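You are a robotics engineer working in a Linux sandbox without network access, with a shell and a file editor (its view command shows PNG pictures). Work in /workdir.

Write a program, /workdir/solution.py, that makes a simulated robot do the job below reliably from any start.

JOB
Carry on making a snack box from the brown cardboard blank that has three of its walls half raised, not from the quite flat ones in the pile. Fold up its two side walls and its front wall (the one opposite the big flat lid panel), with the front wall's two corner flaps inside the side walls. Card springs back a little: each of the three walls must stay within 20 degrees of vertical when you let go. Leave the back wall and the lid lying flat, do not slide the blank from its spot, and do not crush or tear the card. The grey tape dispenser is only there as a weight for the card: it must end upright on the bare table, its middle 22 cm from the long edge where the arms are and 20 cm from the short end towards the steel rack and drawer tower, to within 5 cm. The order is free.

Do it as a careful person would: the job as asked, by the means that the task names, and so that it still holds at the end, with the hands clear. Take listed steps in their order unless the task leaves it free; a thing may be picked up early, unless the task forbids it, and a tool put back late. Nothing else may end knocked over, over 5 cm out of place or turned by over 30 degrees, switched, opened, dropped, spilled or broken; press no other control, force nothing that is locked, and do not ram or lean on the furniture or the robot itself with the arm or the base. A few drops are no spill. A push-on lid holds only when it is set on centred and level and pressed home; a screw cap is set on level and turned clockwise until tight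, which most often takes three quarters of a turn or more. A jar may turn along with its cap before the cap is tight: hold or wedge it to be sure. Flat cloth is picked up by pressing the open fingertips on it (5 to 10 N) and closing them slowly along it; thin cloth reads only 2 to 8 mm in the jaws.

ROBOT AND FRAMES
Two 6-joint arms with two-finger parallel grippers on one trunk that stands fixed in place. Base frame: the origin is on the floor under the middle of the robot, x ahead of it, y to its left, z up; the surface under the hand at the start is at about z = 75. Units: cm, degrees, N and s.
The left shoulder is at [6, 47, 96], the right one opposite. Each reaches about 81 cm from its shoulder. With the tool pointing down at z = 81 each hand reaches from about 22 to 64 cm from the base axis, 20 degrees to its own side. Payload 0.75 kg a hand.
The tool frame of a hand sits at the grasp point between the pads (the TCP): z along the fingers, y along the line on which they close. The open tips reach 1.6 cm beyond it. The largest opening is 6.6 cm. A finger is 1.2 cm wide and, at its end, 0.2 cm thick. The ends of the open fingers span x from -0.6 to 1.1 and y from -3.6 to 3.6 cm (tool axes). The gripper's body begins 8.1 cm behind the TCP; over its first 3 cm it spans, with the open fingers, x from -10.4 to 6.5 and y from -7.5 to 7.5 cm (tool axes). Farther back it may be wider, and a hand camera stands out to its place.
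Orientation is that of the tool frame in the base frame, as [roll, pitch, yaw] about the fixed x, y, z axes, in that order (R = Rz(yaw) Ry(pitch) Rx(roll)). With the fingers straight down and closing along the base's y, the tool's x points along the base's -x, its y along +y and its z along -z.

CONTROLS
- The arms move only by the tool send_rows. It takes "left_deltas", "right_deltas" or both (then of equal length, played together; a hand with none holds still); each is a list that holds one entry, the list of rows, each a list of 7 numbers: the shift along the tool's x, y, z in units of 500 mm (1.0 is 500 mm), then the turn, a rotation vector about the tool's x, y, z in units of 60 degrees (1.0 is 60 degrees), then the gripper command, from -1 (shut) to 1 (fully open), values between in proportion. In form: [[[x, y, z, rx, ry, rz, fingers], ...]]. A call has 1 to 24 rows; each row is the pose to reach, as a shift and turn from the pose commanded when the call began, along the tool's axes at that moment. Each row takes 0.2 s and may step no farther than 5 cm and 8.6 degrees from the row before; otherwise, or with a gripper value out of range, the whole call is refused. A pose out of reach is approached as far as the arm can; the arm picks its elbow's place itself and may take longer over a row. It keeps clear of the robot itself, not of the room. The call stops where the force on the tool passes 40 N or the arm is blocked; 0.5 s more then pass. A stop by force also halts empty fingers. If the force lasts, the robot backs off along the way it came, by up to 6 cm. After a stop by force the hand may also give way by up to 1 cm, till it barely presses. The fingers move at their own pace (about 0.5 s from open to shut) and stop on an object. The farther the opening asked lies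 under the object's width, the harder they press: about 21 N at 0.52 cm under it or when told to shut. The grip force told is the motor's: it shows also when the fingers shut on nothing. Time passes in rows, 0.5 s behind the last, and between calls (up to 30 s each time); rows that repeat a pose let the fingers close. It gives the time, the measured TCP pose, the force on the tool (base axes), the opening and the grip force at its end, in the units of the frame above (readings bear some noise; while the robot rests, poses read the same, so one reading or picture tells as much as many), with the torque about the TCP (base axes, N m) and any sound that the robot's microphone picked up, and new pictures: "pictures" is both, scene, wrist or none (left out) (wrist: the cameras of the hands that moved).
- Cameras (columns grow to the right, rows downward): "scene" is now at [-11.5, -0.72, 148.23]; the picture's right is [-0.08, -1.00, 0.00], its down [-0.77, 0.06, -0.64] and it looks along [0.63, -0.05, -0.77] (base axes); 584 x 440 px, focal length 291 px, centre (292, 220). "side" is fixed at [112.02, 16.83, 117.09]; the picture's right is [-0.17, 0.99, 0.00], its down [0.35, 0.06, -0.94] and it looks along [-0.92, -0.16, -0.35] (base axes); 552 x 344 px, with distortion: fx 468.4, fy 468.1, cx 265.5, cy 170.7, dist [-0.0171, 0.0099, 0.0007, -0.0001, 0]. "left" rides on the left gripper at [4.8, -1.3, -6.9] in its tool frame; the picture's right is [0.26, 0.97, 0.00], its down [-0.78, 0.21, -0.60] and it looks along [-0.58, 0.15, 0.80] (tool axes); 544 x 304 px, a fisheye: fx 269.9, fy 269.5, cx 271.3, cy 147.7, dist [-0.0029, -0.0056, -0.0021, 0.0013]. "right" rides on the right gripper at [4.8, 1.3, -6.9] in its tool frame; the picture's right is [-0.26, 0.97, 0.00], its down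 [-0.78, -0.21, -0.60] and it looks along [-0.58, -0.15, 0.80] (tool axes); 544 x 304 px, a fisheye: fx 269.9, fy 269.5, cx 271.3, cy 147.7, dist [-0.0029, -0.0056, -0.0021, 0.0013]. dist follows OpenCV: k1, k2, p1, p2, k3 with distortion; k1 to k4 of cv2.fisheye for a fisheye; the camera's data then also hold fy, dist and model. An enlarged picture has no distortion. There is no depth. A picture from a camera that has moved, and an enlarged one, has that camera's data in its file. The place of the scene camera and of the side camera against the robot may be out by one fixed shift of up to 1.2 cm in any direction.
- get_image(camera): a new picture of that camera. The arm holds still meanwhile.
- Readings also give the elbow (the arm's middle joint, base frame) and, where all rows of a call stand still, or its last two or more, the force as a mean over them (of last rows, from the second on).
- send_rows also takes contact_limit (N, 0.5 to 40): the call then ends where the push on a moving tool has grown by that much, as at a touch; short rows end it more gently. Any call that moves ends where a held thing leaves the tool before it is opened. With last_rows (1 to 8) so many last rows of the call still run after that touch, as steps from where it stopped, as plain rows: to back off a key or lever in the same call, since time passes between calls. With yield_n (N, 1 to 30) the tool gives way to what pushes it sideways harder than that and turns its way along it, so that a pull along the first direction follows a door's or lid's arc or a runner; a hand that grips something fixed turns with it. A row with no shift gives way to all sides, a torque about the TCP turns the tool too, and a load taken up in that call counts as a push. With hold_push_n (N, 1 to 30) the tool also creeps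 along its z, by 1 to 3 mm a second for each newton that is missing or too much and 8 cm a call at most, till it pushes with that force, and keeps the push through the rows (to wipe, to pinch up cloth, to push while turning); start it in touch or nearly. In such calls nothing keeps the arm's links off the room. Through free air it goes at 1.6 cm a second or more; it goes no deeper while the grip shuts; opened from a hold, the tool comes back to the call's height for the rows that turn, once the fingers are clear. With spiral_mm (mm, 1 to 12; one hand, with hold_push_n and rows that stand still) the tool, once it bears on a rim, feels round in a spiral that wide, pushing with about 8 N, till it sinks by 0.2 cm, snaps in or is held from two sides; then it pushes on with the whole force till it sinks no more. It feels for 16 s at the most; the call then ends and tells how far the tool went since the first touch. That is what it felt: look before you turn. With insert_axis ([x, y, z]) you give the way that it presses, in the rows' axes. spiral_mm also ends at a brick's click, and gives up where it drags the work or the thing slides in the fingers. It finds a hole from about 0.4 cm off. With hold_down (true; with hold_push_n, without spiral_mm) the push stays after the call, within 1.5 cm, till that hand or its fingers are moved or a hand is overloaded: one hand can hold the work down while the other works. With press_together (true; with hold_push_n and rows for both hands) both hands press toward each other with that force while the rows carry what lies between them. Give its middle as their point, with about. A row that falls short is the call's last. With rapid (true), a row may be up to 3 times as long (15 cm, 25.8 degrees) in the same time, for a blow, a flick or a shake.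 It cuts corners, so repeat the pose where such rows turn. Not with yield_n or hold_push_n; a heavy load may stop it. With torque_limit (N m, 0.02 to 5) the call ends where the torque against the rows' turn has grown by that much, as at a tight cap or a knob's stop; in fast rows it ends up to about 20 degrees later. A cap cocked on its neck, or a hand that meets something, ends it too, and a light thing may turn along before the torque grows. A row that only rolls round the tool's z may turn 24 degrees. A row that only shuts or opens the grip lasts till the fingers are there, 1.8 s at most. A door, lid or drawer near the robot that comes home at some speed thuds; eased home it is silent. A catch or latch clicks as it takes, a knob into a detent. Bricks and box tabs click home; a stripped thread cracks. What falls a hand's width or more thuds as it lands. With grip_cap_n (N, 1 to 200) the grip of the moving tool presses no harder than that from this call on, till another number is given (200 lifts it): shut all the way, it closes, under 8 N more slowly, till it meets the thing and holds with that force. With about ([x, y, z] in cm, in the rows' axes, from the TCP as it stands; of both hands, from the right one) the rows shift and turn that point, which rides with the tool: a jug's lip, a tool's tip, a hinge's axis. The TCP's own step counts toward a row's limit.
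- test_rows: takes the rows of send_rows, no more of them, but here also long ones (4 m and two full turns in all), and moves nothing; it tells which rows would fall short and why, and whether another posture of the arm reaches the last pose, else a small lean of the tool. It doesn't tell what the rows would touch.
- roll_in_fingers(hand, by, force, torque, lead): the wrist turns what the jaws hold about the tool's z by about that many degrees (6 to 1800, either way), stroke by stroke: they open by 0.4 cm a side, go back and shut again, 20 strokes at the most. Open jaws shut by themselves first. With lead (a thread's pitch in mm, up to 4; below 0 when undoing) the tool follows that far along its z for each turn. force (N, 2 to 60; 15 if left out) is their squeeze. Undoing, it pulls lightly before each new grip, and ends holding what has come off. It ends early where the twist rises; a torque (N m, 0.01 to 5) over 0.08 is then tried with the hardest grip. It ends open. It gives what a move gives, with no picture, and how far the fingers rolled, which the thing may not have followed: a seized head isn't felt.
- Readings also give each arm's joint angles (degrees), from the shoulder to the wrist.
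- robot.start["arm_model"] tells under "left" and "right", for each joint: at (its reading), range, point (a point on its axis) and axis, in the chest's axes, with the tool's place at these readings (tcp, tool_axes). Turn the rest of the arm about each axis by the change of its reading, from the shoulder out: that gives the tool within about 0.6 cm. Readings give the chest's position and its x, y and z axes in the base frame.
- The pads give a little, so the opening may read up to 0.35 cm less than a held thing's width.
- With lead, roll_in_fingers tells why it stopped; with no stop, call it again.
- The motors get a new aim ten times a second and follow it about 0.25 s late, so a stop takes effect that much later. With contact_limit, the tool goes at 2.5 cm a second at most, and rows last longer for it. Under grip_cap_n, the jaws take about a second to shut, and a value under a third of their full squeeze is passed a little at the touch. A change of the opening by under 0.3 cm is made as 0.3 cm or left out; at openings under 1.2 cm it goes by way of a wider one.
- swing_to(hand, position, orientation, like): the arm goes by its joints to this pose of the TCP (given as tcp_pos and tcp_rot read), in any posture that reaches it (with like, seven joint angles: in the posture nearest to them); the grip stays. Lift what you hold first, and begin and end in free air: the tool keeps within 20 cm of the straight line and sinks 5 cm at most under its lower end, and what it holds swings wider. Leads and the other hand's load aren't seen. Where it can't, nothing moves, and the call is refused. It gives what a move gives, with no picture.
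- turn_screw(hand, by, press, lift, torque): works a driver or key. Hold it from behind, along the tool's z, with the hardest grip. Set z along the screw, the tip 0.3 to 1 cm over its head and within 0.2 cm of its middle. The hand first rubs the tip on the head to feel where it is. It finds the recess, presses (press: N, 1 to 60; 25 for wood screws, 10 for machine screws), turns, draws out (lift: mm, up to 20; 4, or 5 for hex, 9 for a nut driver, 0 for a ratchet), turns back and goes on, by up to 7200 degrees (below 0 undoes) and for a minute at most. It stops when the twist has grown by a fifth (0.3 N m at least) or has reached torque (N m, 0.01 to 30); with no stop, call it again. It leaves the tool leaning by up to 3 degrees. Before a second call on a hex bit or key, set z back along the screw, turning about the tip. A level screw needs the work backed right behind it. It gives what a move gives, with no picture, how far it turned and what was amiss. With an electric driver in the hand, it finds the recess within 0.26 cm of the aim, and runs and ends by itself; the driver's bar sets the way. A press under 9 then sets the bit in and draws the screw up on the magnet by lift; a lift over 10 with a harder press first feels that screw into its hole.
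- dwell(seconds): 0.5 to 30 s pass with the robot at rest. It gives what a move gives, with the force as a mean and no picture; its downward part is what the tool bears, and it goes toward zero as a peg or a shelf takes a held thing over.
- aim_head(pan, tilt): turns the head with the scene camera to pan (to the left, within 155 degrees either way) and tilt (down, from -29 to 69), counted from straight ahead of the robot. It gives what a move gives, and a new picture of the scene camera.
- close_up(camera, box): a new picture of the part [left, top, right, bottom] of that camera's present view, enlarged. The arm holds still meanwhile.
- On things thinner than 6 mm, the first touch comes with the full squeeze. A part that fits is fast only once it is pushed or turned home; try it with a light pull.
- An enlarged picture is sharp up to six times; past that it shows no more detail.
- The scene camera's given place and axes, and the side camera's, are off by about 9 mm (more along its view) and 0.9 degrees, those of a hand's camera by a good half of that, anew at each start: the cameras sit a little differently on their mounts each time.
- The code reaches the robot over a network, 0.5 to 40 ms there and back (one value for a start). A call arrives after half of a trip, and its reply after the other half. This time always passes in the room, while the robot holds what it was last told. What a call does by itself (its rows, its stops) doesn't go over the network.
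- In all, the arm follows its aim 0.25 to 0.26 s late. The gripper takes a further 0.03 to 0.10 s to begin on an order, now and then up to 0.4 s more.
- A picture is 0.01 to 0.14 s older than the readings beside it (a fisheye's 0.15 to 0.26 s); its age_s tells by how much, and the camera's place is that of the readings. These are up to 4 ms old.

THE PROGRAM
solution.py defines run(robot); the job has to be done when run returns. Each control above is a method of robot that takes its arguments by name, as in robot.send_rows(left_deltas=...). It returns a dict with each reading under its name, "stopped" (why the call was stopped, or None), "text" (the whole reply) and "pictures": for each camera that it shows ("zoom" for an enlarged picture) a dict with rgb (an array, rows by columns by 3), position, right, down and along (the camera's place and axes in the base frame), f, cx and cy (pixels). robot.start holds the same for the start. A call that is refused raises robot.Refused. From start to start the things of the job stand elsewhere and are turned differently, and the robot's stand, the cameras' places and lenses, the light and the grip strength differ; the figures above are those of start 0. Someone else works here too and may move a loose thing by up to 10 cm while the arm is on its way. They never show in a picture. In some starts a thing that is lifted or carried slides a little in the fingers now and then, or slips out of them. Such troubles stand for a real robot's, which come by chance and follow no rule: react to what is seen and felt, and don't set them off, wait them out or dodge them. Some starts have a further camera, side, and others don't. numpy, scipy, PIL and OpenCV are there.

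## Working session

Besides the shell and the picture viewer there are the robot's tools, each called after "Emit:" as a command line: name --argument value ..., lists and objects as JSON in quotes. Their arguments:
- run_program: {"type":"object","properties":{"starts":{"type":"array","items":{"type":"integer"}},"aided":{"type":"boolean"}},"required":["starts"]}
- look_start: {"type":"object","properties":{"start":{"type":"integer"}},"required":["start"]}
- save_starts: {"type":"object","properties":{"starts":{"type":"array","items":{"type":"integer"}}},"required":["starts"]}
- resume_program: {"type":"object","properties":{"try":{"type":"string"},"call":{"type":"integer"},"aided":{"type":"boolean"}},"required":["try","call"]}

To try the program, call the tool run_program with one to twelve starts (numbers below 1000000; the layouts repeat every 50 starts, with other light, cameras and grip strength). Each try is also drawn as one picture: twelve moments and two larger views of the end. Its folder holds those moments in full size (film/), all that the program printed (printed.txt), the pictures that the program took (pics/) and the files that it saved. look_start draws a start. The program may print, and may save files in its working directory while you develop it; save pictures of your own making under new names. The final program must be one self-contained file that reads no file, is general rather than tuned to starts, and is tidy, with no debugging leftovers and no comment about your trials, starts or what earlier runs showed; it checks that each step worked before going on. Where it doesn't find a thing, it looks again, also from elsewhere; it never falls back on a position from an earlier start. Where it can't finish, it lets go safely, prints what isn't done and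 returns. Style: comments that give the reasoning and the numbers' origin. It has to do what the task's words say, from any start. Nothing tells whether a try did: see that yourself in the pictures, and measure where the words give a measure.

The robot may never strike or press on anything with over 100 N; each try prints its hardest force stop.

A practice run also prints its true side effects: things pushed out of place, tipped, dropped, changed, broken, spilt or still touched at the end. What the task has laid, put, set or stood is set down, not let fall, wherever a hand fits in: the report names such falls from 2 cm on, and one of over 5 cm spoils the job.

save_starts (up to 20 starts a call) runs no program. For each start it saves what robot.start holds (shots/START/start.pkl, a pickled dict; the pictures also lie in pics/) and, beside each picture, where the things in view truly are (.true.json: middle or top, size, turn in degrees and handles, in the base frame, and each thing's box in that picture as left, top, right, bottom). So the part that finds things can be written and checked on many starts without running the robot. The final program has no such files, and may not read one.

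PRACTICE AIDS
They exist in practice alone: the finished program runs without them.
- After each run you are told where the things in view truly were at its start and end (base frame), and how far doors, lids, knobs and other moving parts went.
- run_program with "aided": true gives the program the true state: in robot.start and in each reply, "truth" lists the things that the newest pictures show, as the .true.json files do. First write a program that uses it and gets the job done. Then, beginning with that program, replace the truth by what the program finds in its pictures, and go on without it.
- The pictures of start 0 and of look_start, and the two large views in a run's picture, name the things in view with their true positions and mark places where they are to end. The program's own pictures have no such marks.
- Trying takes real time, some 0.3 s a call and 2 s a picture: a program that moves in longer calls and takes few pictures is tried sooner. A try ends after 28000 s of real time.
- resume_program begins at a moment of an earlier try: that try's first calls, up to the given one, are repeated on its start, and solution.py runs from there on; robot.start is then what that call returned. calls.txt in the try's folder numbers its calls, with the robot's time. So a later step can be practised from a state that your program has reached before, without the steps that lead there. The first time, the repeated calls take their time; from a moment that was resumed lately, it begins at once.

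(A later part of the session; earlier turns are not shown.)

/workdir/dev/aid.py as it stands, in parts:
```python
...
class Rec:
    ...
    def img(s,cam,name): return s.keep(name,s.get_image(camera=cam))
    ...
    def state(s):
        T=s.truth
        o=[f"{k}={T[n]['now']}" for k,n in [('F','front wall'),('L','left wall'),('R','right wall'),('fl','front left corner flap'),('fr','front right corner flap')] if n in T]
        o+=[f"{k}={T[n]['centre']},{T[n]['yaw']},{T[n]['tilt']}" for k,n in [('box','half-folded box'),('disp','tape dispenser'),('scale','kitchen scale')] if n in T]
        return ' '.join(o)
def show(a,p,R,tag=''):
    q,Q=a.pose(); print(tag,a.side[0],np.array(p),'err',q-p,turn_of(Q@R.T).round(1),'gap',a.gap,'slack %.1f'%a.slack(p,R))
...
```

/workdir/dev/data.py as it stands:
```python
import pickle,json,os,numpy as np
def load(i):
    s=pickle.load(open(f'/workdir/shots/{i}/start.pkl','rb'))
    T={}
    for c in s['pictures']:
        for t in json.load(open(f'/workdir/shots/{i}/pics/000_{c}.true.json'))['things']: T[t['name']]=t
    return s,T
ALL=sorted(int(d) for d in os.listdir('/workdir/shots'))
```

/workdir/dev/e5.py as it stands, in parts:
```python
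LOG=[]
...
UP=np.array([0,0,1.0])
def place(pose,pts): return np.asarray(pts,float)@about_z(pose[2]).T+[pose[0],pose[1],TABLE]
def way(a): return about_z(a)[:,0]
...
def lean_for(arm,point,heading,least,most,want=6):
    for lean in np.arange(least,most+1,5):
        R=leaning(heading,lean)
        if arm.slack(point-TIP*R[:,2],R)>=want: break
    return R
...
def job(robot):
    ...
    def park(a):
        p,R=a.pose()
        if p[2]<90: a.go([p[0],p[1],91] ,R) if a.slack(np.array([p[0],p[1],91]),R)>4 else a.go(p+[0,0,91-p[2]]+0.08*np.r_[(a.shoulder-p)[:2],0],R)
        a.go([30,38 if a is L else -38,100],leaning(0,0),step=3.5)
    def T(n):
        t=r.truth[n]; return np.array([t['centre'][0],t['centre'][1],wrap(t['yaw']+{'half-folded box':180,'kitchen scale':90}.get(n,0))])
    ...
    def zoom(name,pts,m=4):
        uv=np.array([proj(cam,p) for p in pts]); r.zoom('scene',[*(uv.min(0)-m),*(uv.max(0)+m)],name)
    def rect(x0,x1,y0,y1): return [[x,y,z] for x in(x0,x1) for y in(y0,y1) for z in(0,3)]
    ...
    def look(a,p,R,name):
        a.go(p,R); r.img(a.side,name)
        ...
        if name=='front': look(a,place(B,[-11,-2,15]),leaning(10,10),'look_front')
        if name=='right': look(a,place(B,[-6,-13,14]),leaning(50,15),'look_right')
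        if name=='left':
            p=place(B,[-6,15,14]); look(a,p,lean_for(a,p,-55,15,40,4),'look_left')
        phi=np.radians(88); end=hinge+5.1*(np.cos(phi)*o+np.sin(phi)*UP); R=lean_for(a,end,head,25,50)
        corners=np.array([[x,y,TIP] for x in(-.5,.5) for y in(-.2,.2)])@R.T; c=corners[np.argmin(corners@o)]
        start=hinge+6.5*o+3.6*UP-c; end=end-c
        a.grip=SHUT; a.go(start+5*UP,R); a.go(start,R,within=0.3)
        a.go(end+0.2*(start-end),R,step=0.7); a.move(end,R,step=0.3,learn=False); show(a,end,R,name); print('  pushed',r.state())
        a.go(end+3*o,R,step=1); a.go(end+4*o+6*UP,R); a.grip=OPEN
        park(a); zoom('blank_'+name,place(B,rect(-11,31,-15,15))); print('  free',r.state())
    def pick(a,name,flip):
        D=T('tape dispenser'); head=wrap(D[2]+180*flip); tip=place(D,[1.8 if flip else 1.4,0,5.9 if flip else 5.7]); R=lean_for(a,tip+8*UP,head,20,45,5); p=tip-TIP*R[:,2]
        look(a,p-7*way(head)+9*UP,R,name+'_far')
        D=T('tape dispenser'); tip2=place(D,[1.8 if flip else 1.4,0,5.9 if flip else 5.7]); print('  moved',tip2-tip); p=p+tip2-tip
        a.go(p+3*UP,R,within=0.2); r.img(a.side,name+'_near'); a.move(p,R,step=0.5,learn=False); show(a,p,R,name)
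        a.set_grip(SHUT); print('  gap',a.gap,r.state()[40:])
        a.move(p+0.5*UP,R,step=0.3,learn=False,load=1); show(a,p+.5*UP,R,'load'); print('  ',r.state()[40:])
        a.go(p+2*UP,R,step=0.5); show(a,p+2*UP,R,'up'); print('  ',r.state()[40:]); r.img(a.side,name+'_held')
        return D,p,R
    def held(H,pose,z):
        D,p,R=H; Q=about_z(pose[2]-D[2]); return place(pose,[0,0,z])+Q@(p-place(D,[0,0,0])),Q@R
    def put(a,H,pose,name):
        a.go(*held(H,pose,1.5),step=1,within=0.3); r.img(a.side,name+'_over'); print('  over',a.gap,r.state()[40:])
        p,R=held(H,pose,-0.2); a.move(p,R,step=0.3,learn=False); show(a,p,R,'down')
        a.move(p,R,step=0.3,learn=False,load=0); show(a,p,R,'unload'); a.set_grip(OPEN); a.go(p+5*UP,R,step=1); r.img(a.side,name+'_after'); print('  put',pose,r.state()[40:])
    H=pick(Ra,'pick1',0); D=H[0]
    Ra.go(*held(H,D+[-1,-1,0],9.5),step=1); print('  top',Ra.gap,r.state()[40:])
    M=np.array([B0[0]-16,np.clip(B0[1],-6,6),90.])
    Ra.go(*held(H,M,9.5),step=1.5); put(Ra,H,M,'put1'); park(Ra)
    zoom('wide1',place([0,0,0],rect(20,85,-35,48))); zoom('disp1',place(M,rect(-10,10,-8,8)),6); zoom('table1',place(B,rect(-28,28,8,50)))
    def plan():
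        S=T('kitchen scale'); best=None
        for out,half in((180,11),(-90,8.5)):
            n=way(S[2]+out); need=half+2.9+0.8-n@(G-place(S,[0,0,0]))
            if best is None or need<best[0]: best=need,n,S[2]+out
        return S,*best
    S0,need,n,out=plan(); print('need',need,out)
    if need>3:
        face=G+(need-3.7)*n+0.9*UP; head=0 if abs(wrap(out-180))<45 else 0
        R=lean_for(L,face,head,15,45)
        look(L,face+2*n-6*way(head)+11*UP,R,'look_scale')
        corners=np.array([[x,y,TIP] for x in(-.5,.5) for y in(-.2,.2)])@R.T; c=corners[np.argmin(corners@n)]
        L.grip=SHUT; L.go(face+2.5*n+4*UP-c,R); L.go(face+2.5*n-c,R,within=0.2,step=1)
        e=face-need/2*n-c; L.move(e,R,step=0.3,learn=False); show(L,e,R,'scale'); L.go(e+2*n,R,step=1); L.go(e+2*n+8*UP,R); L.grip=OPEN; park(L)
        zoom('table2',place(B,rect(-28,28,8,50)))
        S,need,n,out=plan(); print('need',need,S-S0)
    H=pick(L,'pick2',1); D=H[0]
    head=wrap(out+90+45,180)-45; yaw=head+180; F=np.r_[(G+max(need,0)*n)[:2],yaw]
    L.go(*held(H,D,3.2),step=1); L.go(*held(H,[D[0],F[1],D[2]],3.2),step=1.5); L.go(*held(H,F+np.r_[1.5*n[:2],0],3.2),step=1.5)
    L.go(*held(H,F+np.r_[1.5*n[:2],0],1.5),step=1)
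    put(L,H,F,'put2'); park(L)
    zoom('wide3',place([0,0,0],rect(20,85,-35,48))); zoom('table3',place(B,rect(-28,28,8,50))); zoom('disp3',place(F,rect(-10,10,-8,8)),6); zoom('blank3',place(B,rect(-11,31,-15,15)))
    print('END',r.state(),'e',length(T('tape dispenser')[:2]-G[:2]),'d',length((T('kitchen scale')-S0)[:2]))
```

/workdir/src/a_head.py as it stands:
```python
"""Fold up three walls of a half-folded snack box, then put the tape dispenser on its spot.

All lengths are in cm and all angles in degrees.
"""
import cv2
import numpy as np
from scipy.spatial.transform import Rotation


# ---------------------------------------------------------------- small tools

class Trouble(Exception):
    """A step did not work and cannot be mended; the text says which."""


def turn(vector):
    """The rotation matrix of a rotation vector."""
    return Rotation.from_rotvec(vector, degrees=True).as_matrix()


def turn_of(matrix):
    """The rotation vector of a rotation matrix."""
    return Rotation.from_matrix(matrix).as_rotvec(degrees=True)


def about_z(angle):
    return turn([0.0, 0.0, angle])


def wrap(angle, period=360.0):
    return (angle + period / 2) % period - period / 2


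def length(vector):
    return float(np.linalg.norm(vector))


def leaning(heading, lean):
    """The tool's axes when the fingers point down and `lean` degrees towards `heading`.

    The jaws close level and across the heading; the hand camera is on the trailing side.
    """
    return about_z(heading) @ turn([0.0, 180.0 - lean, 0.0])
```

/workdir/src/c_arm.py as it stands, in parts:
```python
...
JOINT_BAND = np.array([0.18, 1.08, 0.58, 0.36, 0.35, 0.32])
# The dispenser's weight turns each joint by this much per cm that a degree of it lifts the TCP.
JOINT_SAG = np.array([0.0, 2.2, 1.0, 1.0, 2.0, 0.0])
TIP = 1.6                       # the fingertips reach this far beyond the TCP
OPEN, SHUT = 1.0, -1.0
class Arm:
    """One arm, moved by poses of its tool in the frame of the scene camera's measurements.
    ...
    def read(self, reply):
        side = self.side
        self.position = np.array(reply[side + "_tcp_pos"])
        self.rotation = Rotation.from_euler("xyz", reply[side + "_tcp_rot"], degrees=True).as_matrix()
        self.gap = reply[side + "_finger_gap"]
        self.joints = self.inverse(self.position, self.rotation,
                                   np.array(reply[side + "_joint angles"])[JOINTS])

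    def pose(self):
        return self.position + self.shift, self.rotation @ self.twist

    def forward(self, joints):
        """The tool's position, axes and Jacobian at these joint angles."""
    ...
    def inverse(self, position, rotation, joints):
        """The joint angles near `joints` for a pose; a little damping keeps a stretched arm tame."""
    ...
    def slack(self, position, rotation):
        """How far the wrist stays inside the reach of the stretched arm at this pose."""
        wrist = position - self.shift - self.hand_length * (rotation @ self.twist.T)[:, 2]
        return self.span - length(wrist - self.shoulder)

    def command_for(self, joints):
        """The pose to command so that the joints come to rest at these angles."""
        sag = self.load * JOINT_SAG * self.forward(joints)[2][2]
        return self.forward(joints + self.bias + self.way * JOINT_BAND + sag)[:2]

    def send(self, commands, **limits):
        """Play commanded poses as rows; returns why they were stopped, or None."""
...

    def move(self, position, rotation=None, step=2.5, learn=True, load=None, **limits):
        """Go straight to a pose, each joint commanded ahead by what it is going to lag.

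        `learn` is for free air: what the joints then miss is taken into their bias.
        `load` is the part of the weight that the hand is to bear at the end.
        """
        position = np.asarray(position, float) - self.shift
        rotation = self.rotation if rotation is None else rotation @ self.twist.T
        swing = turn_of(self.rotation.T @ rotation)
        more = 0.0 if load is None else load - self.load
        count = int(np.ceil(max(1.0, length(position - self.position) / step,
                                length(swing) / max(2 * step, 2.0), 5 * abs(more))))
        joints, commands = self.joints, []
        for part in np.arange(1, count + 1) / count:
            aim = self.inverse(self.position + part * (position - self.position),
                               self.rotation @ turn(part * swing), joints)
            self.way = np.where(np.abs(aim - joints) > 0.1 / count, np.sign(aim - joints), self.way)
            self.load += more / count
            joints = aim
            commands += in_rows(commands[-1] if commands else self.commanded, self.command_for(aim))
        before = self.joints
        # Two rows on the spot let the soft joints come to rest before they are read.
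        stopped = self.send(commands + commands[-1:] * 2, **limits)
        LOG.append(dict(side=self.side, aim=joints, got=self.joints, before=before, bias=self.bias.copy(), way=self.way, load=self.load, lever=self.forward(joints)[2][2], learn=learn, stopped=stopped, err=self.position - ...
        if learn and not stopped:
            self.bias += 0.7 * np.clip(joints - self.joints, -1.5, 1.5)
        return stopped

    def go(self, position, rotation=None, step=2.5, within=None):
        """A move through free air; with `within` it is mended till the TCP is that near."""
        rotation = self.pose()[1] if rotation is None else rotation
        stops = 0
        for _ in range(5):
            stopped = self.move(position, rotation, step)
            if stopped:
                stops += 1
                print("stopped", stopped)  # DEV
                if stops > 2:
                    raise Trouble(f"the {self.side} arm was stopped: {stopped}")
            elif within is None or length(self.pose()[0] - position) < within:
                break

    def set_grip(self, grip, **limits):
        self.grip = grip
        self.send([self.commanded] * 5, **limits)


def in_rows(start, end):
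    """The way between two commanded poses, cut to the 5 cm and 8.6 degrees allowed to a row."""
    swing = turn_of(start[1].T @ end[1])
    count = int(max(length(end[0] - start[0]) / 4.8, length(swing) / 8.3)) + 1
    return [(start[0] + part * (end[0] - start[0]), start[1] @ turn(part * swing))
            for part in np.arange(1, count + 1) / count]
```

```bash
cd /workdir; cat dev/e4.py; cat runs/009_start0/printed.txt | cut -c1-200 | head -40; cat > dev/mkarm.py <<'E'
import sys,pickle,numpy as np
sys.path.insert(0,'/workdir/dev')
from data import load
g={}
exec(open('/workdir/src/a_head.py').read()+open('/workdir/src/c_arm.py').read(),g)
globals().update({k:v for k,v in g.items() if not k.startswith('__')})
class Fake:
    def __init__(s,i): s.start=load(i)[0]
def arms(i=0):
    f=Fake(i); return {h:Arm(f,h) for h in('left','right')}
np.set_printoptions(suppress=True,precision=2,linewidth=200)
E
cat > /tmp/t1.py <<'E'
import sys; sys.path.insert(0,'/workdir/dev')
from mkarm import *
A=arms()
L=pickle.load(open('/workdir/runs/010_start0/log.pkl','rb'))
for l in L:
    a=A[l['side']]; J=a.forward(l['got'])[2]; Jv=np.degrees(J[:3])/100
    tau=Jv.T@np.array(l['force'])
    cmd=l['aim']+l['bias']+l['way']*JOINT_BAND+l['load']*JOINT_SAG*l['lever']
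    print(l['side'][0],l['load'],'tau',tau[:3],'cmd-meas',(cmd-l['got'])[:3],'way',l['way'][:3],'q',l['got'])
E
python3 /tmp/t1.py
```

```text
def run(robot):
    r=Rec(robot); L,Ra=Arm(r,'left'),Arm(r,'right')
    def go(a,p,R,tag='',**k):
        a.go(p,R,**k)
    go(L,[33,35,103],leaning(0,0))
    r.get_image(camera='side')
    for k,(lean,tx,tz,name) in enumerate([(25,0.5,5.0,'rollfront'),(25,1.3,5.7,'mid'),(25,2.4,5.9,'rolltop'),(45,1.2,5.5,'45'),(10,0.2,4.8,'10')]):
        t=r.truth['tape dispenser']; D=np.array(t['centre'])-[0,0,3.6]
        R=leaning(t['yaw'],lean); p=D+about_z(t['yaw'])@[tx,0,tz]-TIP*R[:,2]
        go(Ra,p+[-6,0,8],R,'hi'); r.img('right',f'h{k}a')
        go(Ra,p+[0,0,3],R,'hover',within=0.1); r.img('right',f'h{k}b')
        Ra.move(p,R,step=0.5,learn=False); show(Ra,p,R,'down'); r.img('right',f'h{k}c')
        Ra.set_grip(SHUT); r.zoom('side',[110,150,300,320],f's{k}a'); print(name,'gap',Ra.gap,r.last['right_grip_force'],r.state()[40:])
        print(Ra.move(p+[0,0,4],R,step=0.5,learn=False)); show(Ra,p+[0,0,4],R,'up'); print(r.state()[40:]); r.dwell(seconds=8)
        r.zoom('side',[110,150,300,320],f's{k}b'); print(r.state()[40:],r.last['right_force']); r.img('right',f'h{k}d')
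        Ra.move(p+[0,0,.5],R,step=0.4,learn=False); show(Ra,p,R,'set')
        Ra.set_grip(OPEN); go(Ra,p+[0,0,6],R,step=1); print(r.state()[40:])
down r [53.82 -5.   81.55] err [-0.34 -0.14 -0.18] [-0.3 -0.   0.2] gap 6.58 slack 2.9
rollfront gap 1.88 20.9 =[48.0, -5.0, 75.0],-180.0,0 disp=[54.0, -5.2, 78.7],0.0,0 scale=[55.2, 25.0, 75.9],-90.0,0
None
up r [53.82 -5.   85.55] err [-0.66 -0.52 -3.04] [-1.4  2.2 -0. ] gap 1.88 slack 2.5
=[48.0, -5.0, 75.0],-180.0,0 disp=[53.6, -5.9, 79.8],0.0,2 scale=[55.2, 25.0, 75.9],-90.0,0
=[48.0, -5.0, 75.0],-180.0,0 disp=[53.8, -5.8, 80.4],0.0,2 scale=[55.2, 25.0, 75.9],-90.0,0 [9.3, 11.1, -15.1]
set r [53.82 -5.   81.55] err [-0.37 -0.43 -0.15] [-0.4  0.5 -0.4] gap 1.88 slack 2.9
=[48.5, -4.7, 75.0],180.0,0 disp=[54.0, -5.8, 78.7],-1.0,0 scale=[55.2, 25.0, 75.9],-90.0,0
down r [54.62 -5.81 82.25] err [0.02 0.03 0.24] [-0.2 -0.2  0. ] gap 6.61 slack 2.8
mid gap 1.88 20.9 =[48.5, -4.8, 75.0],-180.0,0 disp=[54.0, -6.0, 78.7],-1.0,0 scale=[55.2, 25.0, 75.9],-90.0,0
None
up r [54.62 -5.81 86.25] err [-0.38 -0.26 -2.33] [-1.6  1.8  0.1] gap 1.88 slack 2.3
=[48.5, -4.8, 75.1],-180.0,0 disp=[53.5, -6.5, 80.2],-1.0,3 scale=[55.2, 25.0, 75.9],-90.0,0
=[48.5, -4.8, 75.1],-180.0,0 disp=[53.6, -6.4, 80.7],-1.0,2 scale=[55.2, 25.0, 75.9],-90.0,0 [10.7, 11.0, -14.8]
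set r [54.62 -5.81 82.25] err [ 0.06 -0.12  0.75] [-0.   0.  -0.5] gap 1.88 slack 2.8
=[48.5, -4.8, 75.0],-180.0,0 disp=[54.1, -6.3, 78.7],-2.0,0 scale=[55.2, 25.0, 75.9],-90.0,0
down r [55.82 -6.36 82.45] err [-0.05 -0.09 -0.12] [-0.3  0.1 -0. ] gap 6.61 slack 2.2
rolltop gap 1.88 21.1 =[48.5, -5.0, 75.0],-180.0,0 disp=[54.1, -6.6, 78.7],-2.0,0 scale=[55.2, 25.0, 75.9],-90.0,0
None
up r [55.82 -6.36 86.45] err [-0.31 -0.2  -1.86] [-1.1  2.  -0.1] gap 1.88 slack 1.8
=[48.5, -5.0, 75.1],-180.0,0 disp=[53.9, -6.8, 81.4],-2.0,2 scale=[55.2, 25.0, 75.9],-90.0,0
=[48.5, -5.0, 75.1],-180.0,0 disp=[54.0, -6.8, 81.9],-3.0,1 scale=[55.2, 25.0, 75.9],-90.0,0 [25.4, 25.4, -9.6]
set r [55.82 -6.36 82.45] err [-0.25 -0.03  0.17] [ 0.   0.6 -0.2] gap 1.88 slack 2.2
=[48.5, -5.0, 75.0],-180.0,0 disp=[54.1, -6.6, 78.7],-2.0,0 scale=[55.2, 25.0, 75.9],-90.0,0
down r [54.17 -6.6  81.73] err [ 0.01 -0.16  0.06] [-0.2  0.  -0.1] gap 6.61 slack 7.4
45 gap 1.88 21.2 =[48.4, -5.1, 75.0],-180.0,0 disp=[54.0, -6.8, 78.7],-3.0,0 scale=[55.2, 25.0, 75.9],-90.0,0
None
up r [54.17 -6.6  85.73] err [-0.55 -0.62 -3.75] [-2.3  2.3 -0.3] gap 1.88 slack 7.2
=[48.4, -5.1, 75.0],-180.0,0 disp=[53.5, -7.6, 78.9],-3.0,3 scale=[55.2, 25.0, 75.9],-90.0,0
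=[48.4, -5.1, 75.0],-180.0,0 disp=[53.6, -7.6, 79.4],-3.0,2 scale=[55.2, 25.0, 75.9],-90.0,0 [15.0, 18.6, -23.2]
set r [54.17 -6.6  81.73] err [-0.09 -0.29  0.03] [-0.5  0.2 -0.1] gap 1.88 slack 7.4
=[48.5, -5.1, 75.0],-180.0,0 disp=[54.0, -7.3, 78.7],-2.0,0 scale=[55.2, 25.0, 75.9],-90.0,0
down r [53.92 -7.3  81.48] err [-0.26 -0.1  -0.25] [-0.1  0.6 -0.5] gap 6.5 slack 0.7
10 gap 1.88 20.8 =[48.5, -5.5, 75.0],-179.0,0 disp=[54.0, -7.6, 78.7],-2.0,0 scale=[55.2, 25.0, 75.9],-90.0,0
stopped in row 4 (right hand): the force on the tool passed its limit at 40 N (the readings are from after the stop); the commanded pose is now the measured one
up r [53.92 -7.3  85.48] err [-0.4  -0.13 -4.15] [-0.3  0.9 -0.4] gap 1.88 slack 0.2
=[48.5, -5.5, 75.0],-179.0,0 disp=[53.8, -7.8, 78.7],-2.0,0 scale=[55.2, 25.0, 75.9],-90.0,0
=[48.5, -5.5, 75.0],-179.0,0 disp=[53.8, -7.8, 78.7],-2.0,0 scale=[55.2, 25.0, 75.9],-90.0,0 [8.7, 8.6, 3.1]
set r [53.92 -7.3  81.48] err [-0.18 -0.02  0.23] [-0.1  0.3  0.1] gap 1.88 slack 0.7
=[48.5, -5.4, 75.0],-179.0,0 disp=[54.1, -7.7, 78.7],-1.0,0 scale=[55.2, 25.0, 75.9],-90.0,0
l 0.0 tau [ 0.3   0.35 -4.07] cmd-meas [ 0.74 -1.38  1.07] way [-1. -1.  1.] q [ 19.63 -18.29 120.11   0.27  78.03  19.53]
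r 0.0 tau [ 0.35  0.11 -4.  ] cmd-meas [-0.29 -1.87  1.32] way [-1. -1.  1.] q [ 20.67 -17.78 119.85   0.24  78.01  20.37]
r 0.0 tau [-1.14  1.9   6.16] cmd-meas [ 0.09  0.67 -0.81] way [ 1.  1. -1.] q [55.01 28.64 80.79 -7.83 63.86 48.01]
r 0.0 tau [-0.23 -3.46 -2.82] cmd-meas [0.08 0.67 0.23] way [1. 1. 1.] q [ 61.47  26.65  98.55 -24.03  36.85  53.08]
r 0.0 tau [-0.47 -2.95 -1.69] cmd-meas [-0.01  0.83  0.01] way [1. 1. 1.] q [ 61.54  32.4   99.91 -28.94  30.42  58.89]
r 0.0 tau [-0.11 -0.26  3.05] cmd-meas [-0.34  0.46 -0.6 ] way [-1.  1. -1.] q [ 55.92  35.28  91.55 -22.96  33.66  48.36]
r 0.0 tau [-0.36  1.41  5.31] cmd-meas [-0.39  0.53 -0.67] way [-1.  1. -1.] q [ 54.68  35.77  89.75 -21.41  34.53  45.59]
r 0.0 tau [ 0.82  0.3  -4.72] cmd-meas [ 0.   -1.66 -0.09] way [ 1. -1.  1.] q [ 57.76  33.26  95.18 -25.04  32.89  51.58]
r 0.0 tau [-0.58  4.27  2.17] cmd-meas [ 0.13 -1.55 -0.69] way [ 1. -1. -1.] q [ 58.7   25.97  93.31 -20.74  41.48  47.23]
r 0.0 tau [-0.82  4.03  1.8 ] cmd-meas [ 0.09 -1.69 -0.76] way [ 1. -1. -1.] q [ 58.71  23.19  90.81 -19.04  46.42  44.68]
r 0.0 tau [ 0.24  0.53 -3.48] cmd-meas [ 0.44 -1.49  1.05] way [-1. -1.  1.] q [ 19.84 -18.28 119.77  -0.32  78.26  20.26]
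r 0.0 tau [0.24 0.54 4.34] cmd-meas [ 0.05  0.27 -0.46] way [ 1.  1. -1.] q [ 38.01  18.22 101.06   4.56  46.33 -14.99]
r 0.0 tau [ 0.92 -0.08  3.99] cmd-meas [-0.41  0.08 -0.16] way [-1.  1. -1.] q [ 27.34  24.88 101.74  23.14  34.82 -49.32]
r 0.0 tau [ 0.29 -3.75 -3.04] cmd-meas [-0.25 -0.05  0.6 ] way [-1.  1.  1.] q [ 27.    30.85 103.7   29.88  27.64 -57.39]
r 0.0 tau [0.56 5.33 3.46] cmd-meas [-0.13 -1.93 -0.56] way [-1. -1. -1.] q [ 26.94  30.43 103.48  28.75  28.02 -56.48]
r 0.0 tau [0.54 0.8  4.86] cmd-meas [ 0.05  0.39 -0.59] way [ 1.  1. -1.] q [ 33.03  32.47  96.41  22.3   30.57 -44.73]
r 0.0 tau [-0.1   0.42  4.38] cmd-meas [ 0.03  0.41 -0.45] way [ 1.  1. -1.] q [ 34.3   33.29  94.2   20.51  31.54 -41.69]
r 0.0 tau [-0.43  0.01 -5.15] cmd-meas [-0.24 -1.88  0.16] way [-1. -1.  1.] q [ 30.95  31.06  99.24  24.8   30.08 -48.51]
r 0.0 tau [0.47 4.8  3.5 ] cmd-meas [-0.07 -1.78 -0.45] way [-1. -1. -1.] q [ 29.65  23.59  97.35  20.08  38.75 -43.7 ]
r 0.0 tau [0.13 4.56 2.82] cmd-meas [-0.1  -2.02 -0.41] way [-1. -1. -1.] q [ 29.63  20.8   94.78  17.62  43.68 -40.64]
r 0.0 tau [ 0.36  0.31 -3.53] cmd-meas [ 0.07 -1.58  1.44] way [-1. -1.  1.] q [ 20.38 -18.49 119.7   -0.47  78.17  20.43]
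l 0.0 tau [ 0.04 -0.07  3.28] cmd-meas [ 0.03  0.62 -0.54] way [ 1.  1. -1.] q [ 45.55  27.12  86.39   3.57  52.05 -11.48]
l 0.0 tau [1.41 0.08 4.13] cmd-meas [-0.33  0.66 -0.92] way [-1.  1. -1.] q [ 37.24  33.72  86.11  17.94  39.64 -39.19]
l 0.0 tau [ 0.29 -3.59 -3.33] cmd-meas [-0.4  0.7 -0. ] way [-1.  1.  1.] q [ 37.14  38.93  87.45  21.07  33.57 -43.55]
l 0.0 tau [ 0.49 -0.17  3.34] cmd-meas [-0.28  0.5  -0.65] way [-1.  1. -1.] q [ 36.92  39.15  86.67  21.4   33.31 -44.18]
l 0.0 tau [0.43 1.28 5.7 ] cmd-meas [ 0.04  0.49 -0.69] way [ 1.  1. -1.] q [ 41.56  43.11  76.28  14.78  38.79 -33.18]
l 0.0 tau [0.38 1.43 5.79] cmd-meas [-0.04  0.5  -0.58] way [ 1.  1. -1.] q [ 42.68  44.31  73.13  14.33  40.38 -31.68]
l 0.0 tau [-0.76  0.52 -5.25] cmd-meas [-0.2  -2.07  0.16] way [-1. -1.  1.] q [ 39.93  41.16  80.47  17.93  37.43 -37.44]
l 0.0 tau [0.17 5.69 3.85] cmd-meas [-0.05 -2.13 -0.46] way [-1. -1. -1.] q [ 38.98  34.25  79.25  14.77  44.86 -34.43]
l 0.0 tau [-0.47  5.74  3.91] cmd-meas [-0.01 -2.09 -0.52] way [-1. -1. -1.] q [ 38.89  31.62  76.38  13.21  50.27 -32.02]
l 0.0 tau [-0.09  0.41 -3.22] cmd-meas [ 0.67 -1.42  1.04] way [-1. -1.  1.] q [ 19.83 -18.81 120.03  -0.05  77.47  19.59]
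r 0.0 tau [-2.92  0.58  4.58] cmd-meas [ 0.04  0.51 -0.86] way [ 1.  1. -1.] q [ 57.45  35.92  78.19 -49.75  49.52  84.94]
r 0.0 tau [-1.61  0.02  3.91] cmd-meas [-0.25  0.68 -1.02] way [-1.  1. -1.] q [ 50.92  49.22  64.72 -48.36  45.45  79.23]
r 0.0 tau [-1.81 -0.99  2.24] cmd-meas [-0.29  0.59 -0.97] way [-1.  1. -1.] q [ 50.93  49.43  64.36 -50.13  46.24  80.61]
r 0.0 tau [-0.27 -3.46 -0.75] cmd-meas [-0.39  0.75 -0.45] way [-1.  1.  1.] q [ 50.99  52.26  65.29 -52.52  44.16  83.99]
r 1.0 tau [ 1.49 10.84  3.97] cmd-meas [-0.44 -4.39 -0.78] way [-1. -1. -1.] q [ 51.04  52.28  63.83 -50.44  44.65  82.03]
r 1.0 tau [-1.4   2.86  3.69] cmd-meas [-0.45 -5.86 -0.08] way [-1. -1.  1.] q [ 51.05  52.24  64.14 -49.18  45.01  81.36]
r 1.0 tau [-1.87  2.71  3.67] cmd-meas [-0.26 -5.92  0.1 ] way [-1. -1.  1.] q [ 50.87  52.3   63.96 -50.19  45.57  81.59]
r 1.0 tau [-2.48  3.67  6.  ] cmd-meas [-0.25 -5.91 -0.11] way [-1. -1.  1.] q [ 50.85  52.29  64.18 -50.68  45.58  81.61]
```

```bash
cd /workdir; cat dev/e3.py; ls runs/007_start1; cat > /tmp/t2.py <<'E'
import sys; sys.path.insert(0,'/workdir/dev')
from mkarm import *
from scipy.optimize import least_squares
A=arms()
L=[l for l in pickle.load(open('/workdir/runs/010_start0/log.pkl','rb')) if l['load']==0]
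Js=[A[l['side']].forward(l['got'])[2] for l in L]
def model(x,l,J):
    Jv=np.degrees(J[:3])/100; Jw=J[3:]
    tau=-l['way']*x[:6]+x[6:12]
    M=np.c_[Jv.T,Jw.T*x[12]]
    return np.linalg.solve(M.T@M+np.diag([x[13]**2]*3+[1e-2]*3),M.T@tau)[:3]
def f(x): return np.r_[np.concatenate([model(x,l,J)-l['force'] for l,J in zip(L,Js)]),x[6:12]*0.5,x[:6]*0.1]
r=least_squares(f,np.r_[1,4,3,.5,.5,.3,np.zeros(6),0.01,0.01],loss='soft_l1')
print(r.x.round(3)); print(np.abs(r.fun[:-12]).mean())
for l,J in zip(L,Js): print(np.array(l['force']),model(r.x,l,J))
E
python3 /tmp/t2.py
```

```text
def run(robot):
    b=B(robot); rng=np.random.default_rng(1); log=[]
    def rec(h,tag):
        r=b.last; log.append((h,tag,b.cmd[h],{k:v for k,v in r.items() if k not in('pictures','truth','text')}))
    rec('left','start'); rec('right','start')
    for h,sg in(('right',-1),('left',1)):
        c=np.array([42,sg*14,90.]); R0=lean(0,25)
        b.move(h,c,R0,quiet=True); rec(h,'big')
        for i in range(25):
            R=Rot.from_rotvec(rng.uniform(-12,12,3),degrees=True).as_matrix()@R0
            b.move(h,c+rng.uniform(-1,1,3)*[6,6,3],R,quiet=True,step=rng.choice([0.5,3])); rec(h,'big')
            if i%5==0:
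                b.upd(robot.dwell(seconds=1)); rec(h,'dwell')
                b.upd(robot.dwell(seconds=3)); rec(h,'dwell')
        b.move(h,c,R0,quiet=True); rec(h,'big')
        for ax in range(3):
          for d in [0.3]*7+[-0.3]*10:
            p=b.cmd[h][0].copy(); p[ax]+=d
            b.move(h,p,quiet=True); rec(h,'small')
        b.move(h,[35,sg*35,100],DOWN,quiet=True); rec(h,'big')
    pickle.dump((robot.start['arm_model'],log),open('log.pkl','wb'))
calls.txt
film
film.png
log.pkl
pics
printed.txt
solution.py
[  0.2    2.82   1.64   0.09   0.37   0.1    0.4    0.42   0.03  -0.54  -0.16  -0.5  165.03  -0.02]
1.1186602676507487
[13.2 -6.   1. ] [14.57 -6.04  0.27]
[12.   6.   1.7] [14.45  6.28  0.2 ]
[-10.  -16.6  -1.4] [ -9.44 -15.1   -0.99]
[1.7 1.7 6.4] [1.45 1.29 6.62]
[ 0.8 -0.5  5.9] [1.81 1.94 6.49]
[-7.2 -9.3  3.8] [ -9.29 -12.95   2.91]
[-10.1 -13.2   1.9] [ -9.76 -12.98   2.73]
[ 9.3 14.8 -5.6] [ 9.47 13.81 -5.21]
[ 2.2  1.1 -8.6] [ 0.42 -0.17 -8.39]
[ 3.3  1.8 -8.1] [ 0.67  0.3  -8.19]
[12.1  5.3  0.2] [14.53  6.07  0.37]
[-10.9  -8.3   1. ] [-10.71  -8.64   2.33]
[-12.7  -5.9   3.4] [-12.06  -5.39   4.19]
[2.2 2.1 6.7] [1.85 1.67 6.57]
[ -1.5   0.4 -10.5] [-1.5  -0.17 -9.29]
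[-13.   -8.6   2.9] [-12.68  -8.81   2.81]
[-11.6  -9.4   3.3] [-12.73  -9.27   2.66]
[15.1  9.8 -5.3] [13.41  8.86 -5.54]
[-1.5  0.1 -9.3] [-0.21  0.45 -8.91]
[ 0.7  0.8 -9.1] [ 0.28  0.73 -8.71]
[11.3  5.6  1. ] [14.74  5.47  0.46]
[-8.6  9.   1.9] [-10.65  11.12   1.62]
[-13.3   8.3   3.1] [-12.44   8.54   3.41]
[ 3.3 -3.6  5.1] [ 1.75 -2.17  5.69]
[-10.4   7.9   4.1] [-12.01   8.1    5.01]
[-15.1  13.9   3.1] [-13.92  12.94   2.35]
[-15.2  14.7   2.8] [-14.26  13.74   2.12]
[ 16.9 -14.3  -6.8] [ 14.22 -12.77  -4.87]
[-1.2  0.7 -9.8] [-0.81  0.14 -7.93]
[ -0.3   1.4 -10. ] [-0.46 -0.16 -7.85]
[11.3 -3.7  0.5] [14.8  -5.37  0.44]
[ -8.7 -16.2   0.8] [ -8.2  -15.13   1.83]
[-12.9 -14.7   3.5] [-13.16 -14.73   3.64]
[ -8.7 -11.3   4.1] [-12.49 -16.01   3.36]
[-4.3 -4.3  6.9] [2.31 3.83 5.21]
```

```bash
cd /workdir
python3 - <<'E'
s=open('src/c_arm.py').read()
a=s.index('    def move(self'); b=s.index('    def go(self')
new='''    def follow(self, path, learn=False, load=None, **limits):
        """Pass through these joint angles, each joint commanded ahead by what it is going to lag.

        `learn` is for free air: what the joints miss at the end is taken into their bias.
        `load` is the part of the dispenser's weight that the hand is to bear at the end.
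        """
        loads = np.linspace(self.load, self.load if load is None else load, len(path))
        commands = [self.commanded]
        for last, aim, self.load in zip(path, path[1:], loads[1:]):
            self.way = np.where(np.abs(aim - last) > 0.1 / len(path), np.sign(aim - last), self.way)
            commands += in_rows(commands[-1], self.command_for(aim))
        before = self.joints  # DEV
        # Two rows on the spot let the soft joints come to rest before they are read.
        stopped = self.send(commands[1:] + commands[-1:] * 2, **limits)
        LOG.append(dict(side=self.side, aim=path[-1], got=self.joints, before=before, bias=self.bias.copy(), way=self.way, load=self.load, lever=self.forward(path[-1])[2][2], learn=learn, stopped=stopped, err=self.position - self.forward(path[-1])[0], t=self.robot.last["time_s"], force=self.robot.last[self.side + "_force"], slack=self.slack(*self.pose()), n=len(path), cmd=self.inverse(*commands[-1], path[-1])))  # DEV
        if learn and not stopped:
            self.bias += 0.7 * np.clip(path[-1] - self.joints, -1.5, 1.5)
        return stopped

    def line(self, position, rotation, step):
        """The joint angles along the straight way to a pose, about `step` cm apart."""
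        shift = np.asarray(position, float) - self.shift - self.position
        swing = turn_of(self.rotation.T @ rotation @ self.twist.T)
        count = int(max(length(shift) / step, length(swing) / max(2 * step, 2.0))) + 1
        path = [self.joints]
        for part in np.arange(1, count + 1) / count:
            path.append(self.inverse(self.position + part * shift,
                                     self.rotation @ turn(part * swing), path[-1]))
        return path

    def arc(self, start, wrist_joints, rotation, step):
        """The joint angles on the way on which the first three joints run evenly to new angles
        while the hand turns evenly to `rotation`; each turns by about `step` degrees at a time."""
        first = self.forward(start)[1]
        change, swing = wrist_joints - start[:3], turn_of(first.T @ rotation @ self.twist.T)
        count = int(max(np.abs(change).max(), length(swing) / 3) / step) + 1
        path = [start]
        for part in np.arange(1, count + 1) / count:
            joints = np.r_[start[:3] + part * change, path[-1][3:]]
            position, axes, _ = self.forward(joints)
            wanted = first @ turn(part * swing)
            path.append(self.inverse(position + self.hand_length * (wanted - axes)[:, 2], wanted, joints))
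        return path

    def move(self, position, rotation, step, **how):
        return self.follow(self.line(position, rotation, step), **how)

'''
s=s[:a]+new+s[b:]
s=s.replace("stopped = self.move(position, rotation, step)\n","stopped = self.move(position, rotation, step, learn=True)\n")
s=s.replace("JOINT_SAG = np.array([0.0, 2.2, 1.0, 1.0, 2.0, 0.0])","JOINT_SAG = np.array([0.0, 1.7, 1.3, 1.0, 2.0, 0.0])")
s=s.replace("return self.forward(joints + self.bias + self.way * JOINT_BAND + sag)[:2]","band = self.way * JOINT_BAND * (1 + 0.35 * self.load)\n        return self.forward(joints + self.bias + band + sag)[:2]")
open('src/c_arm.py','w').write(s)

s=open('dev/e5.py').read()
a=s.index("    def pick("); b=s.index("    zoom('wide3'")
new='''    def pick(a,name,flip):
        D=T('tape dispenser'); head=wrap(D[2]+180*flip); tip=place(D,[1.8 if flip else 1.2,0,5.9 if flip else 5.6]); R=lean_for(a,tip+8*UP,head,20,45,10); p=tip-TIP*R[:,2]
        look(a,p-7*way(head)+9*UP,R,name+'_far')
        D=T('tape dispenser'); tip2=place(D,[1.8 if flip else 1.2,0,5.9 if flip else 5.6]); print('  moved',tip2-tip); p=p+tip2-tip
        a.go(p+3*UP,R,within=0.2); r.img(a.side,name+'_near'); a.move(p,R,0.5); show(a,p,R,name)
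        a.set_grip(SHUT); print('  gap',a.gap,r.state()[40:])
        return D,p,R
    def held(H,pose,z):
        D,p,R=H; Q=about_z(pose[2]-D[2]); return place(pose,[0,0,z])+Q@(p-place(D,[0,0,0])),Q@R
    def st(a,tag,s): print(' ',tag,s and s[:60],a.pose()[0],'F',r.last[a.side+'_force'],'gap',a.gap,r.state()[40:])
    def plan():
        S=T('kitchen scale'); best=None
        for out,half in((180,11),(-90,8.5)):
            n=way(S[2]+out); need=half+2.9+0.8-n@(G-place(S,[0,0,0]))
            if best is None or need<best[0]: best=need,n,S[2]+out
        return S,*best
    S0,need,n,out=plan(); print('need',need,out)
    if need>3:
        face=G+(need-3.7)*n+0.9*UP; head=0
        R=lean_for(L,face,head,15,45)
        look(L,face+2*n-6*way(head)+11*UP,R,'look_scale')
        corners=np.array([[x,y,TIP] for x in(-.5,.5) for y in(-.2,.2)])@R.T; c=corners[np.argmin(corners@n)]
        L.grip=SHUT; L.go(face+2.5*n+4*UP-c,R); L.go(face+2.5*n-c,R,within=0.2,step=1)
        e=face-need/2*n-c; L.move(e,R,0.3); show(L,e,R,'scale'); L.go(e+2*n,R,step=1); L.go(e+2*n+8*UP,R); L.grip=OPEN; park(L)
        zoom('table2',place(B,rect(-28,28,8,50)))
        S,need,n,out=plan(); print('need',need,S-S0)
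    a=Ra; H=pick(a,'pick1',0); D,p,R=H
    M=np.r_[place(B0,[-17,17,0])[:2],90.]; p1,R1=held(H,M,-0.2)
    end=a.line(p1,R1,3)[-1]; q=a.joints; lever=a.forward(q)[2][2]
    first=a.arc(q,q[:3]-[0,0.6,0.8],R,0.15); st(a,'load',a.follow(first,load=1)); r.img(a.side,'pick1_held')
    top=np.r_[q[0],np.minimum(q[1:3]-[9.5/abs(lever[1])-1.2,3],end[1:3]-2)]; print(q,top,end)
    up=a.arc(first[-1],top,R,0.8); st(a,'up',a.follow(up))
    sw=a.arc(up[-1],np.r_[end[0],top[1:]],R1,1.2); st(a,'swing',a.follow(sw)); r.img(a.side,'put1_over')
    dn=a.arc(sw[-1],end[:3],R1,0.8); st(a,'sink',a.follow(dn[:-3])); st(a,'down',a.follow(a.arc(dn[-4],end[:3],R1,0.3)))
    st(a,'unload',a.follow([end]*6,load=0)); a.set_grip(OPEN); a.go(p1+5*UP,R1,step=1); r.img(a.side,'put1_after'); print('  put',M,r.state()[40:]); park(Ra)
    zoom('wide1',place([0,0,0],rect(20,85,-35,48))); zoom('disp1',place(M,rect(-10,10,-8,8)),6); zoom('table1',place(B,rect(-28,28,8,50)))
    a=L; H=pick(L,'pick2',1); D,p,R=H
    st(a,'load',a.move(p+UP,R,0.2,load=1)); r.img(a.side,'pick2_held')
    head=wrap(out+90+45,180)-45; head=-90 if abs(head)>45 else 0; yaw=head+180; F=np.r_[(G+max(need,0)*n)[:2],yaw]
    L.go(*held(H,D,3.2),step=1); st(a,'up',None); L.go(*held(H,F+np.r_[1.5*n[:2],0],3.2),step=1.5); st(a,'there',None)
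    L.go(*held(H,F+np.r_[1.5*n[:2],0],1.3),step=1); L.go(*held(H,F,1.3),step=0.5,within=0.3); r.img(a.side,'put2_over'); st(a,'over',None)
    p,R=held(H,F,-0.2); st(a,'down',a.move(p,R,0.3)); st(a,'unload',a.follow([LOG[-1]['aim']]*6,load=0))
    a.set_grip(OPEN); a.go(p+5*UP,R,step=1); r.img(a.side,'put2_after'); print('  put',F,r.state()[40:]); park(L)
'''
s=s[:a]+new+s[b:]
s=s.replace("a.move(end,R,step=0.3,learn=False)","a.move(end,R,0.3)")
open('dev/e5.py','w').write(s)
E
cat src/a_head.py src/c_arm.py dev/aid.py dev/e5.py > solution.py; python3 -c "import ast;ast.parse(open('solution.py').read())"
```

```text
(no output)
```

Emit:
run_program --starts '[9]' --aided true

```text
start 9: the program ran to its end; ended at 132 s after 91 calls; force stops 4, the hardest at 40 N; side effects: half box was pushed out of place; picture: runs/011_start9/film.png
truly, at the start (base frame, cm): left wall middle [53.0, 4.9, 77.7], turned to 54.9 degrees (shut 90.0, open 0.0); right wall middle [53.0, -14.9, 77.7], turned to 54.9 degrees (shut 90.0, open 0.0); front wall middle [45.0, -5.0, 77.9], turned to 55.0 degrees (shut 90.0, open 0.0); tape dispenser middle [59.0, -5.0, 78.7], turned 0.0 degrees; packing table's front top [43.0, 7.0, 75.0], turned -90.0 degrees; front right corner flap middle [47.4, -12.8, 79.6], turned to 90.0 degrees (shut 90.0, open 0.0); front left corner flap middle [47.4, 2.8, 79.6], turned to 90.0 degrees (shut 90.0, open 0.0); front right locking tongue middle [49.5, -15.5, 78.6], turned to -0.0 degrees (shut 25.0, open 0.0); front left locking tongue middle [49.5, 5.5, 78.6], turned to -0.0 degrees (shut 25.0, open 0.0); back right locking tongue middle [56.5, -15.5, 78.6], turned to -0.0 degrees (shut 25.0, open 0.0); back left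 locking tongue middle [56.5, 5.5, 78.6], turned to -0.0 degrees (shut 25.0, open 0.0); half-folded box middle [53.0, -5.0, 75.0], turned -180.0 degrees; kitchen scale tare button middle [55.7, 19.5, 76.9], slid to -0.0 (shut 0.0, open 0.2); back right corner flap middle [62.3, -15.5, 75.1], turned to 0.1 degrees (shut 90.0, open 0.0); back left corner flap middle [62.3, 5.5, 75.1], turned to 0.1 degrees (shut 90.0, open 0.0); back wall middle [62.5, -5.0, 75.0], turned to 0.0 degrees (shut 90.0, open 0.0)
truly, at the end (base frame, cm): left wall middle [27.9, 15.4, 78.1], turned to 68.5 degrees (shut 90.0, open 0.0); right wall middle [28.0, -2.6, 78.2], turned to 75.9 degrees (shut 90.0, open 0.0); front wall middle [21.1, 6.2, 78.4], turned to 75.5 degrees (shut 90.0, open 0.0); tape dispenser middle [49.8, 20.9, 78.7], turned 92.0 degrees; packing table's front top [43.0, 7.0, 75.0], turned -90.0 degrees; back left locking tongue middle [31.4, 15.8, 79.2], turned to -0.0 degrees (shut 25.0, open 0.0); front left locking tongue middle [24.4, 15.8, 79.1], turned to -0.0 degrees (shut 25.0, open 0.0); front left corner flap middle [23.8, 14.0, 79.2], turned to 90.2 degrees (shut 90.0, open 0.0); back left corner flap middle [37.2, 16.8, 75.1], turned to -0.1 degrees (shut 90.0, open 0.0); left lid skirt middle [46.5, 16.9, 75.1], turned to -0.4 degrees (shut 90.0, open 0.0); lid left locking tongue middle [51.3, 17.0, 75.1], turned to -0.2 degrees (shut 11.0, open 0.0); kitchen scale tare button middle [55.5, 19.8, 76.9], slid to -0.0 (shut 0.0, open 0.2); half-folded box middle [27.9, 6.2, 75.1], turned -180.0 degrees; back wall middle [37.4, 6.3, 75.1], turned to -0.0 degrees (shut 90.0, open 0.0); back right locking tongue middle [31.5, -2.8, 79.3], turned to -0.0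 degrees (shut 25.0, open 0.0); front right locking tongue middle [24.5, -2.9, 79.3], turned to -0.0 degrees (shut 25.0, open 0.0)
truly, parts that move: left wall turns from 90 (shut) to 0 (open) degrees: 54.9 at the start, 54.9 to 87.9 on the way, 68.5 at the end; right wall turns from 90 (shut) to 0 (open) degrees: 54.9 at the start, 54.9 to 88.9 on the way, 75.9 at the end; front wall turns from 90 (shut) to 0 (open) degrees: 55 at the start, 55 to 88.7 on the way, 75.5 at the end; front right corner flap turns from 90 (shut) to 0 (open) degrees: 90 at the start, 89.8 to 90 on the way, 89.8 at the end; front left corner flap turns from 90 (shut) to 0 (open) degrees: 90 at the start, 90 to 90.2 on the way, 90.2 at the end; front right locking tongue turns from 25 (shut) to 0 (open) degrees: -0 at the start, -0 to -0 on the way, -0 at the end; front left locking tongue turns from 25 (shut) to 0 (open) degrees: -0 at the start, -0 to -0 on the way, -0 at the end; back right locking tongue turns from 25 (shut) to 0 (open) degrees: -0 at the start, -0 to -0 on the way, -0 at the end
 64.96  47.76  31.99 -68.37]
  up stopped in row 3 (right hand): the force on the tool passed  [59.66 -4.94 83.98] F [-8.0, -9.8, -1.4] gap 1.89 =[53.1, -4.9, 75.0],-180.0,0 disp=[59.2, -4.8, 79.9],0.0,1 scale=[64.3, 25.0, 75.9],-90.0,0
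  swing stopped in row 3 (right hand): the force on the tool passed  [59.14 -5.29 82.88] F [-1.3, -3.0, -0.4] gap 1.89 =[53.1, -4.9, 75.0],-180.0,0 disp=[58.7, -5.3, 78.8],2.0,3 scale=[64.3, 25.0, 75.9],-90.0,0
  sink stopped in row 6 (right hand): the force on the tool passed  [51.28  0.81 83.24] F [-16.5, -20.7, 1.4] gap 1.87 =[44.7, -0.3, 75.0],-157.0,0 disp=[51.0, 0.4, 78.9],34.0,5 scale=[64.3, 25.0, 75.9],-90.0,0
  down None [37.19 12.83 83.97] F [2.5, 3.3, 1.4] gap 1.89 =[28.2, 6.8, 75.1],179.0,1 disp=[37.3, 12.5, 79.3],93.0,6 scale=[64.3, 25.0, 75.9],-90.0,0
  unload None [37.21 12.65 83.46] F [-9.3, -10.6, 7.5] gap 1.89 =[28.0, 6.4, 75.0],179.0,0 disp=[37.2, 12.2, 78.9],92.0,4 scale=[64.3, 25.0, 75.9],-90.0,0
  put [36. 12. 90.] =[27.9, 6.3, 75.0],179.0,0 disp=[37.4, 12.2, 78.7],92.0,0 scale=[64.3, 25.0, 75.9],-90.0,0
  moved [0. 0. 0.]
pick2 l [37.32 14.55 82.4 ] err [-0.28  0.03 -0.03] [-0.   0.4 -0.3] gap 6.59 slack 20.0
  gap 1.87 =[27.8, 6.2, 75.1],-180.0,0 disp=[37.3, 12.2, 78.7],93.0,0 scale=[64.3, 25.0, 75.9],-90.0,0
  load None [37.64 14.46 84.12] F [2.1, -3.9, -15.0] gap 1.87 =[27.8, 6.3, 75.0],-180.0,0 disp=[37.9, 12.0, 80.6],93.0,1 scale=[64.3, 25.0, 75.9],-90.0,0
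  up None [37.52 14.31 86.42] F [-1.2, 0.8, -16.9] gap 1.87 =[27.8, 6.3, 75.0],-180.0,0 disp=[37.8, 11.8, 83.0],93.0,1 scale=[64.3, 25.0, 75.9],-90.0,0
  there None [48.13 23.56 85.21] F [-18.6, 5.9, -5.4] gap 1.87 =[27.8, 6.3, 75.0],-180.0,0 disp=[48.3, 21.2, 81.6],91.0,1 scale=[64.2, 25.1, 75.9],-91.0,0
  over None [49.8  23.45 83.68] F [-20.1, 5.9, -3.9] gap 1.87 =[27.8, 6.3, 75.0],-180.0,0 disp=[50.0, 21.1, 80.1],92.0,0 scale=[64.2, 25.1, 75.9],-91.0,0
  down None [49.46 23.18 82.29] F [5.9, 0.2, 5.0] gap 1.87 =[27.8, 6.3, 75.0],-180.0,0 disp=[49.7, 20.9, 78.7],92.0,1 scale=[64.2, 25.1, 75.9],-91.0,0
  unload None [49.52 23.21 82.25] F [0.2, 2.2, 8.7] gap 1.87 =[27.8, 6.3, 75.0],-180.0,0 disp=[49.7, 20.9, 78.7],92.0,0 scale=[64.2, 25.1, 75.9],-91.0,0
  put [49.6 21.  90. ] =[27.8, 6.3, 75.0],-180.0,0 disp=[49.8, 20.9, 78.7],92.0,1 scale=[64.2, 25.1, 75.9],-91.0,0
END F=75.5 L=68.5 R=75.9 fl=90.2 fr=89.8 box=[27.9, 6.2, 75.1],-180.0,0 disp=[49.8, 20.9, 78.7],92.0,1 scale=[64.2, 25.1, 75.9],-91.0,0 e 0.22360679774998216 d 0.14142135623730648
```

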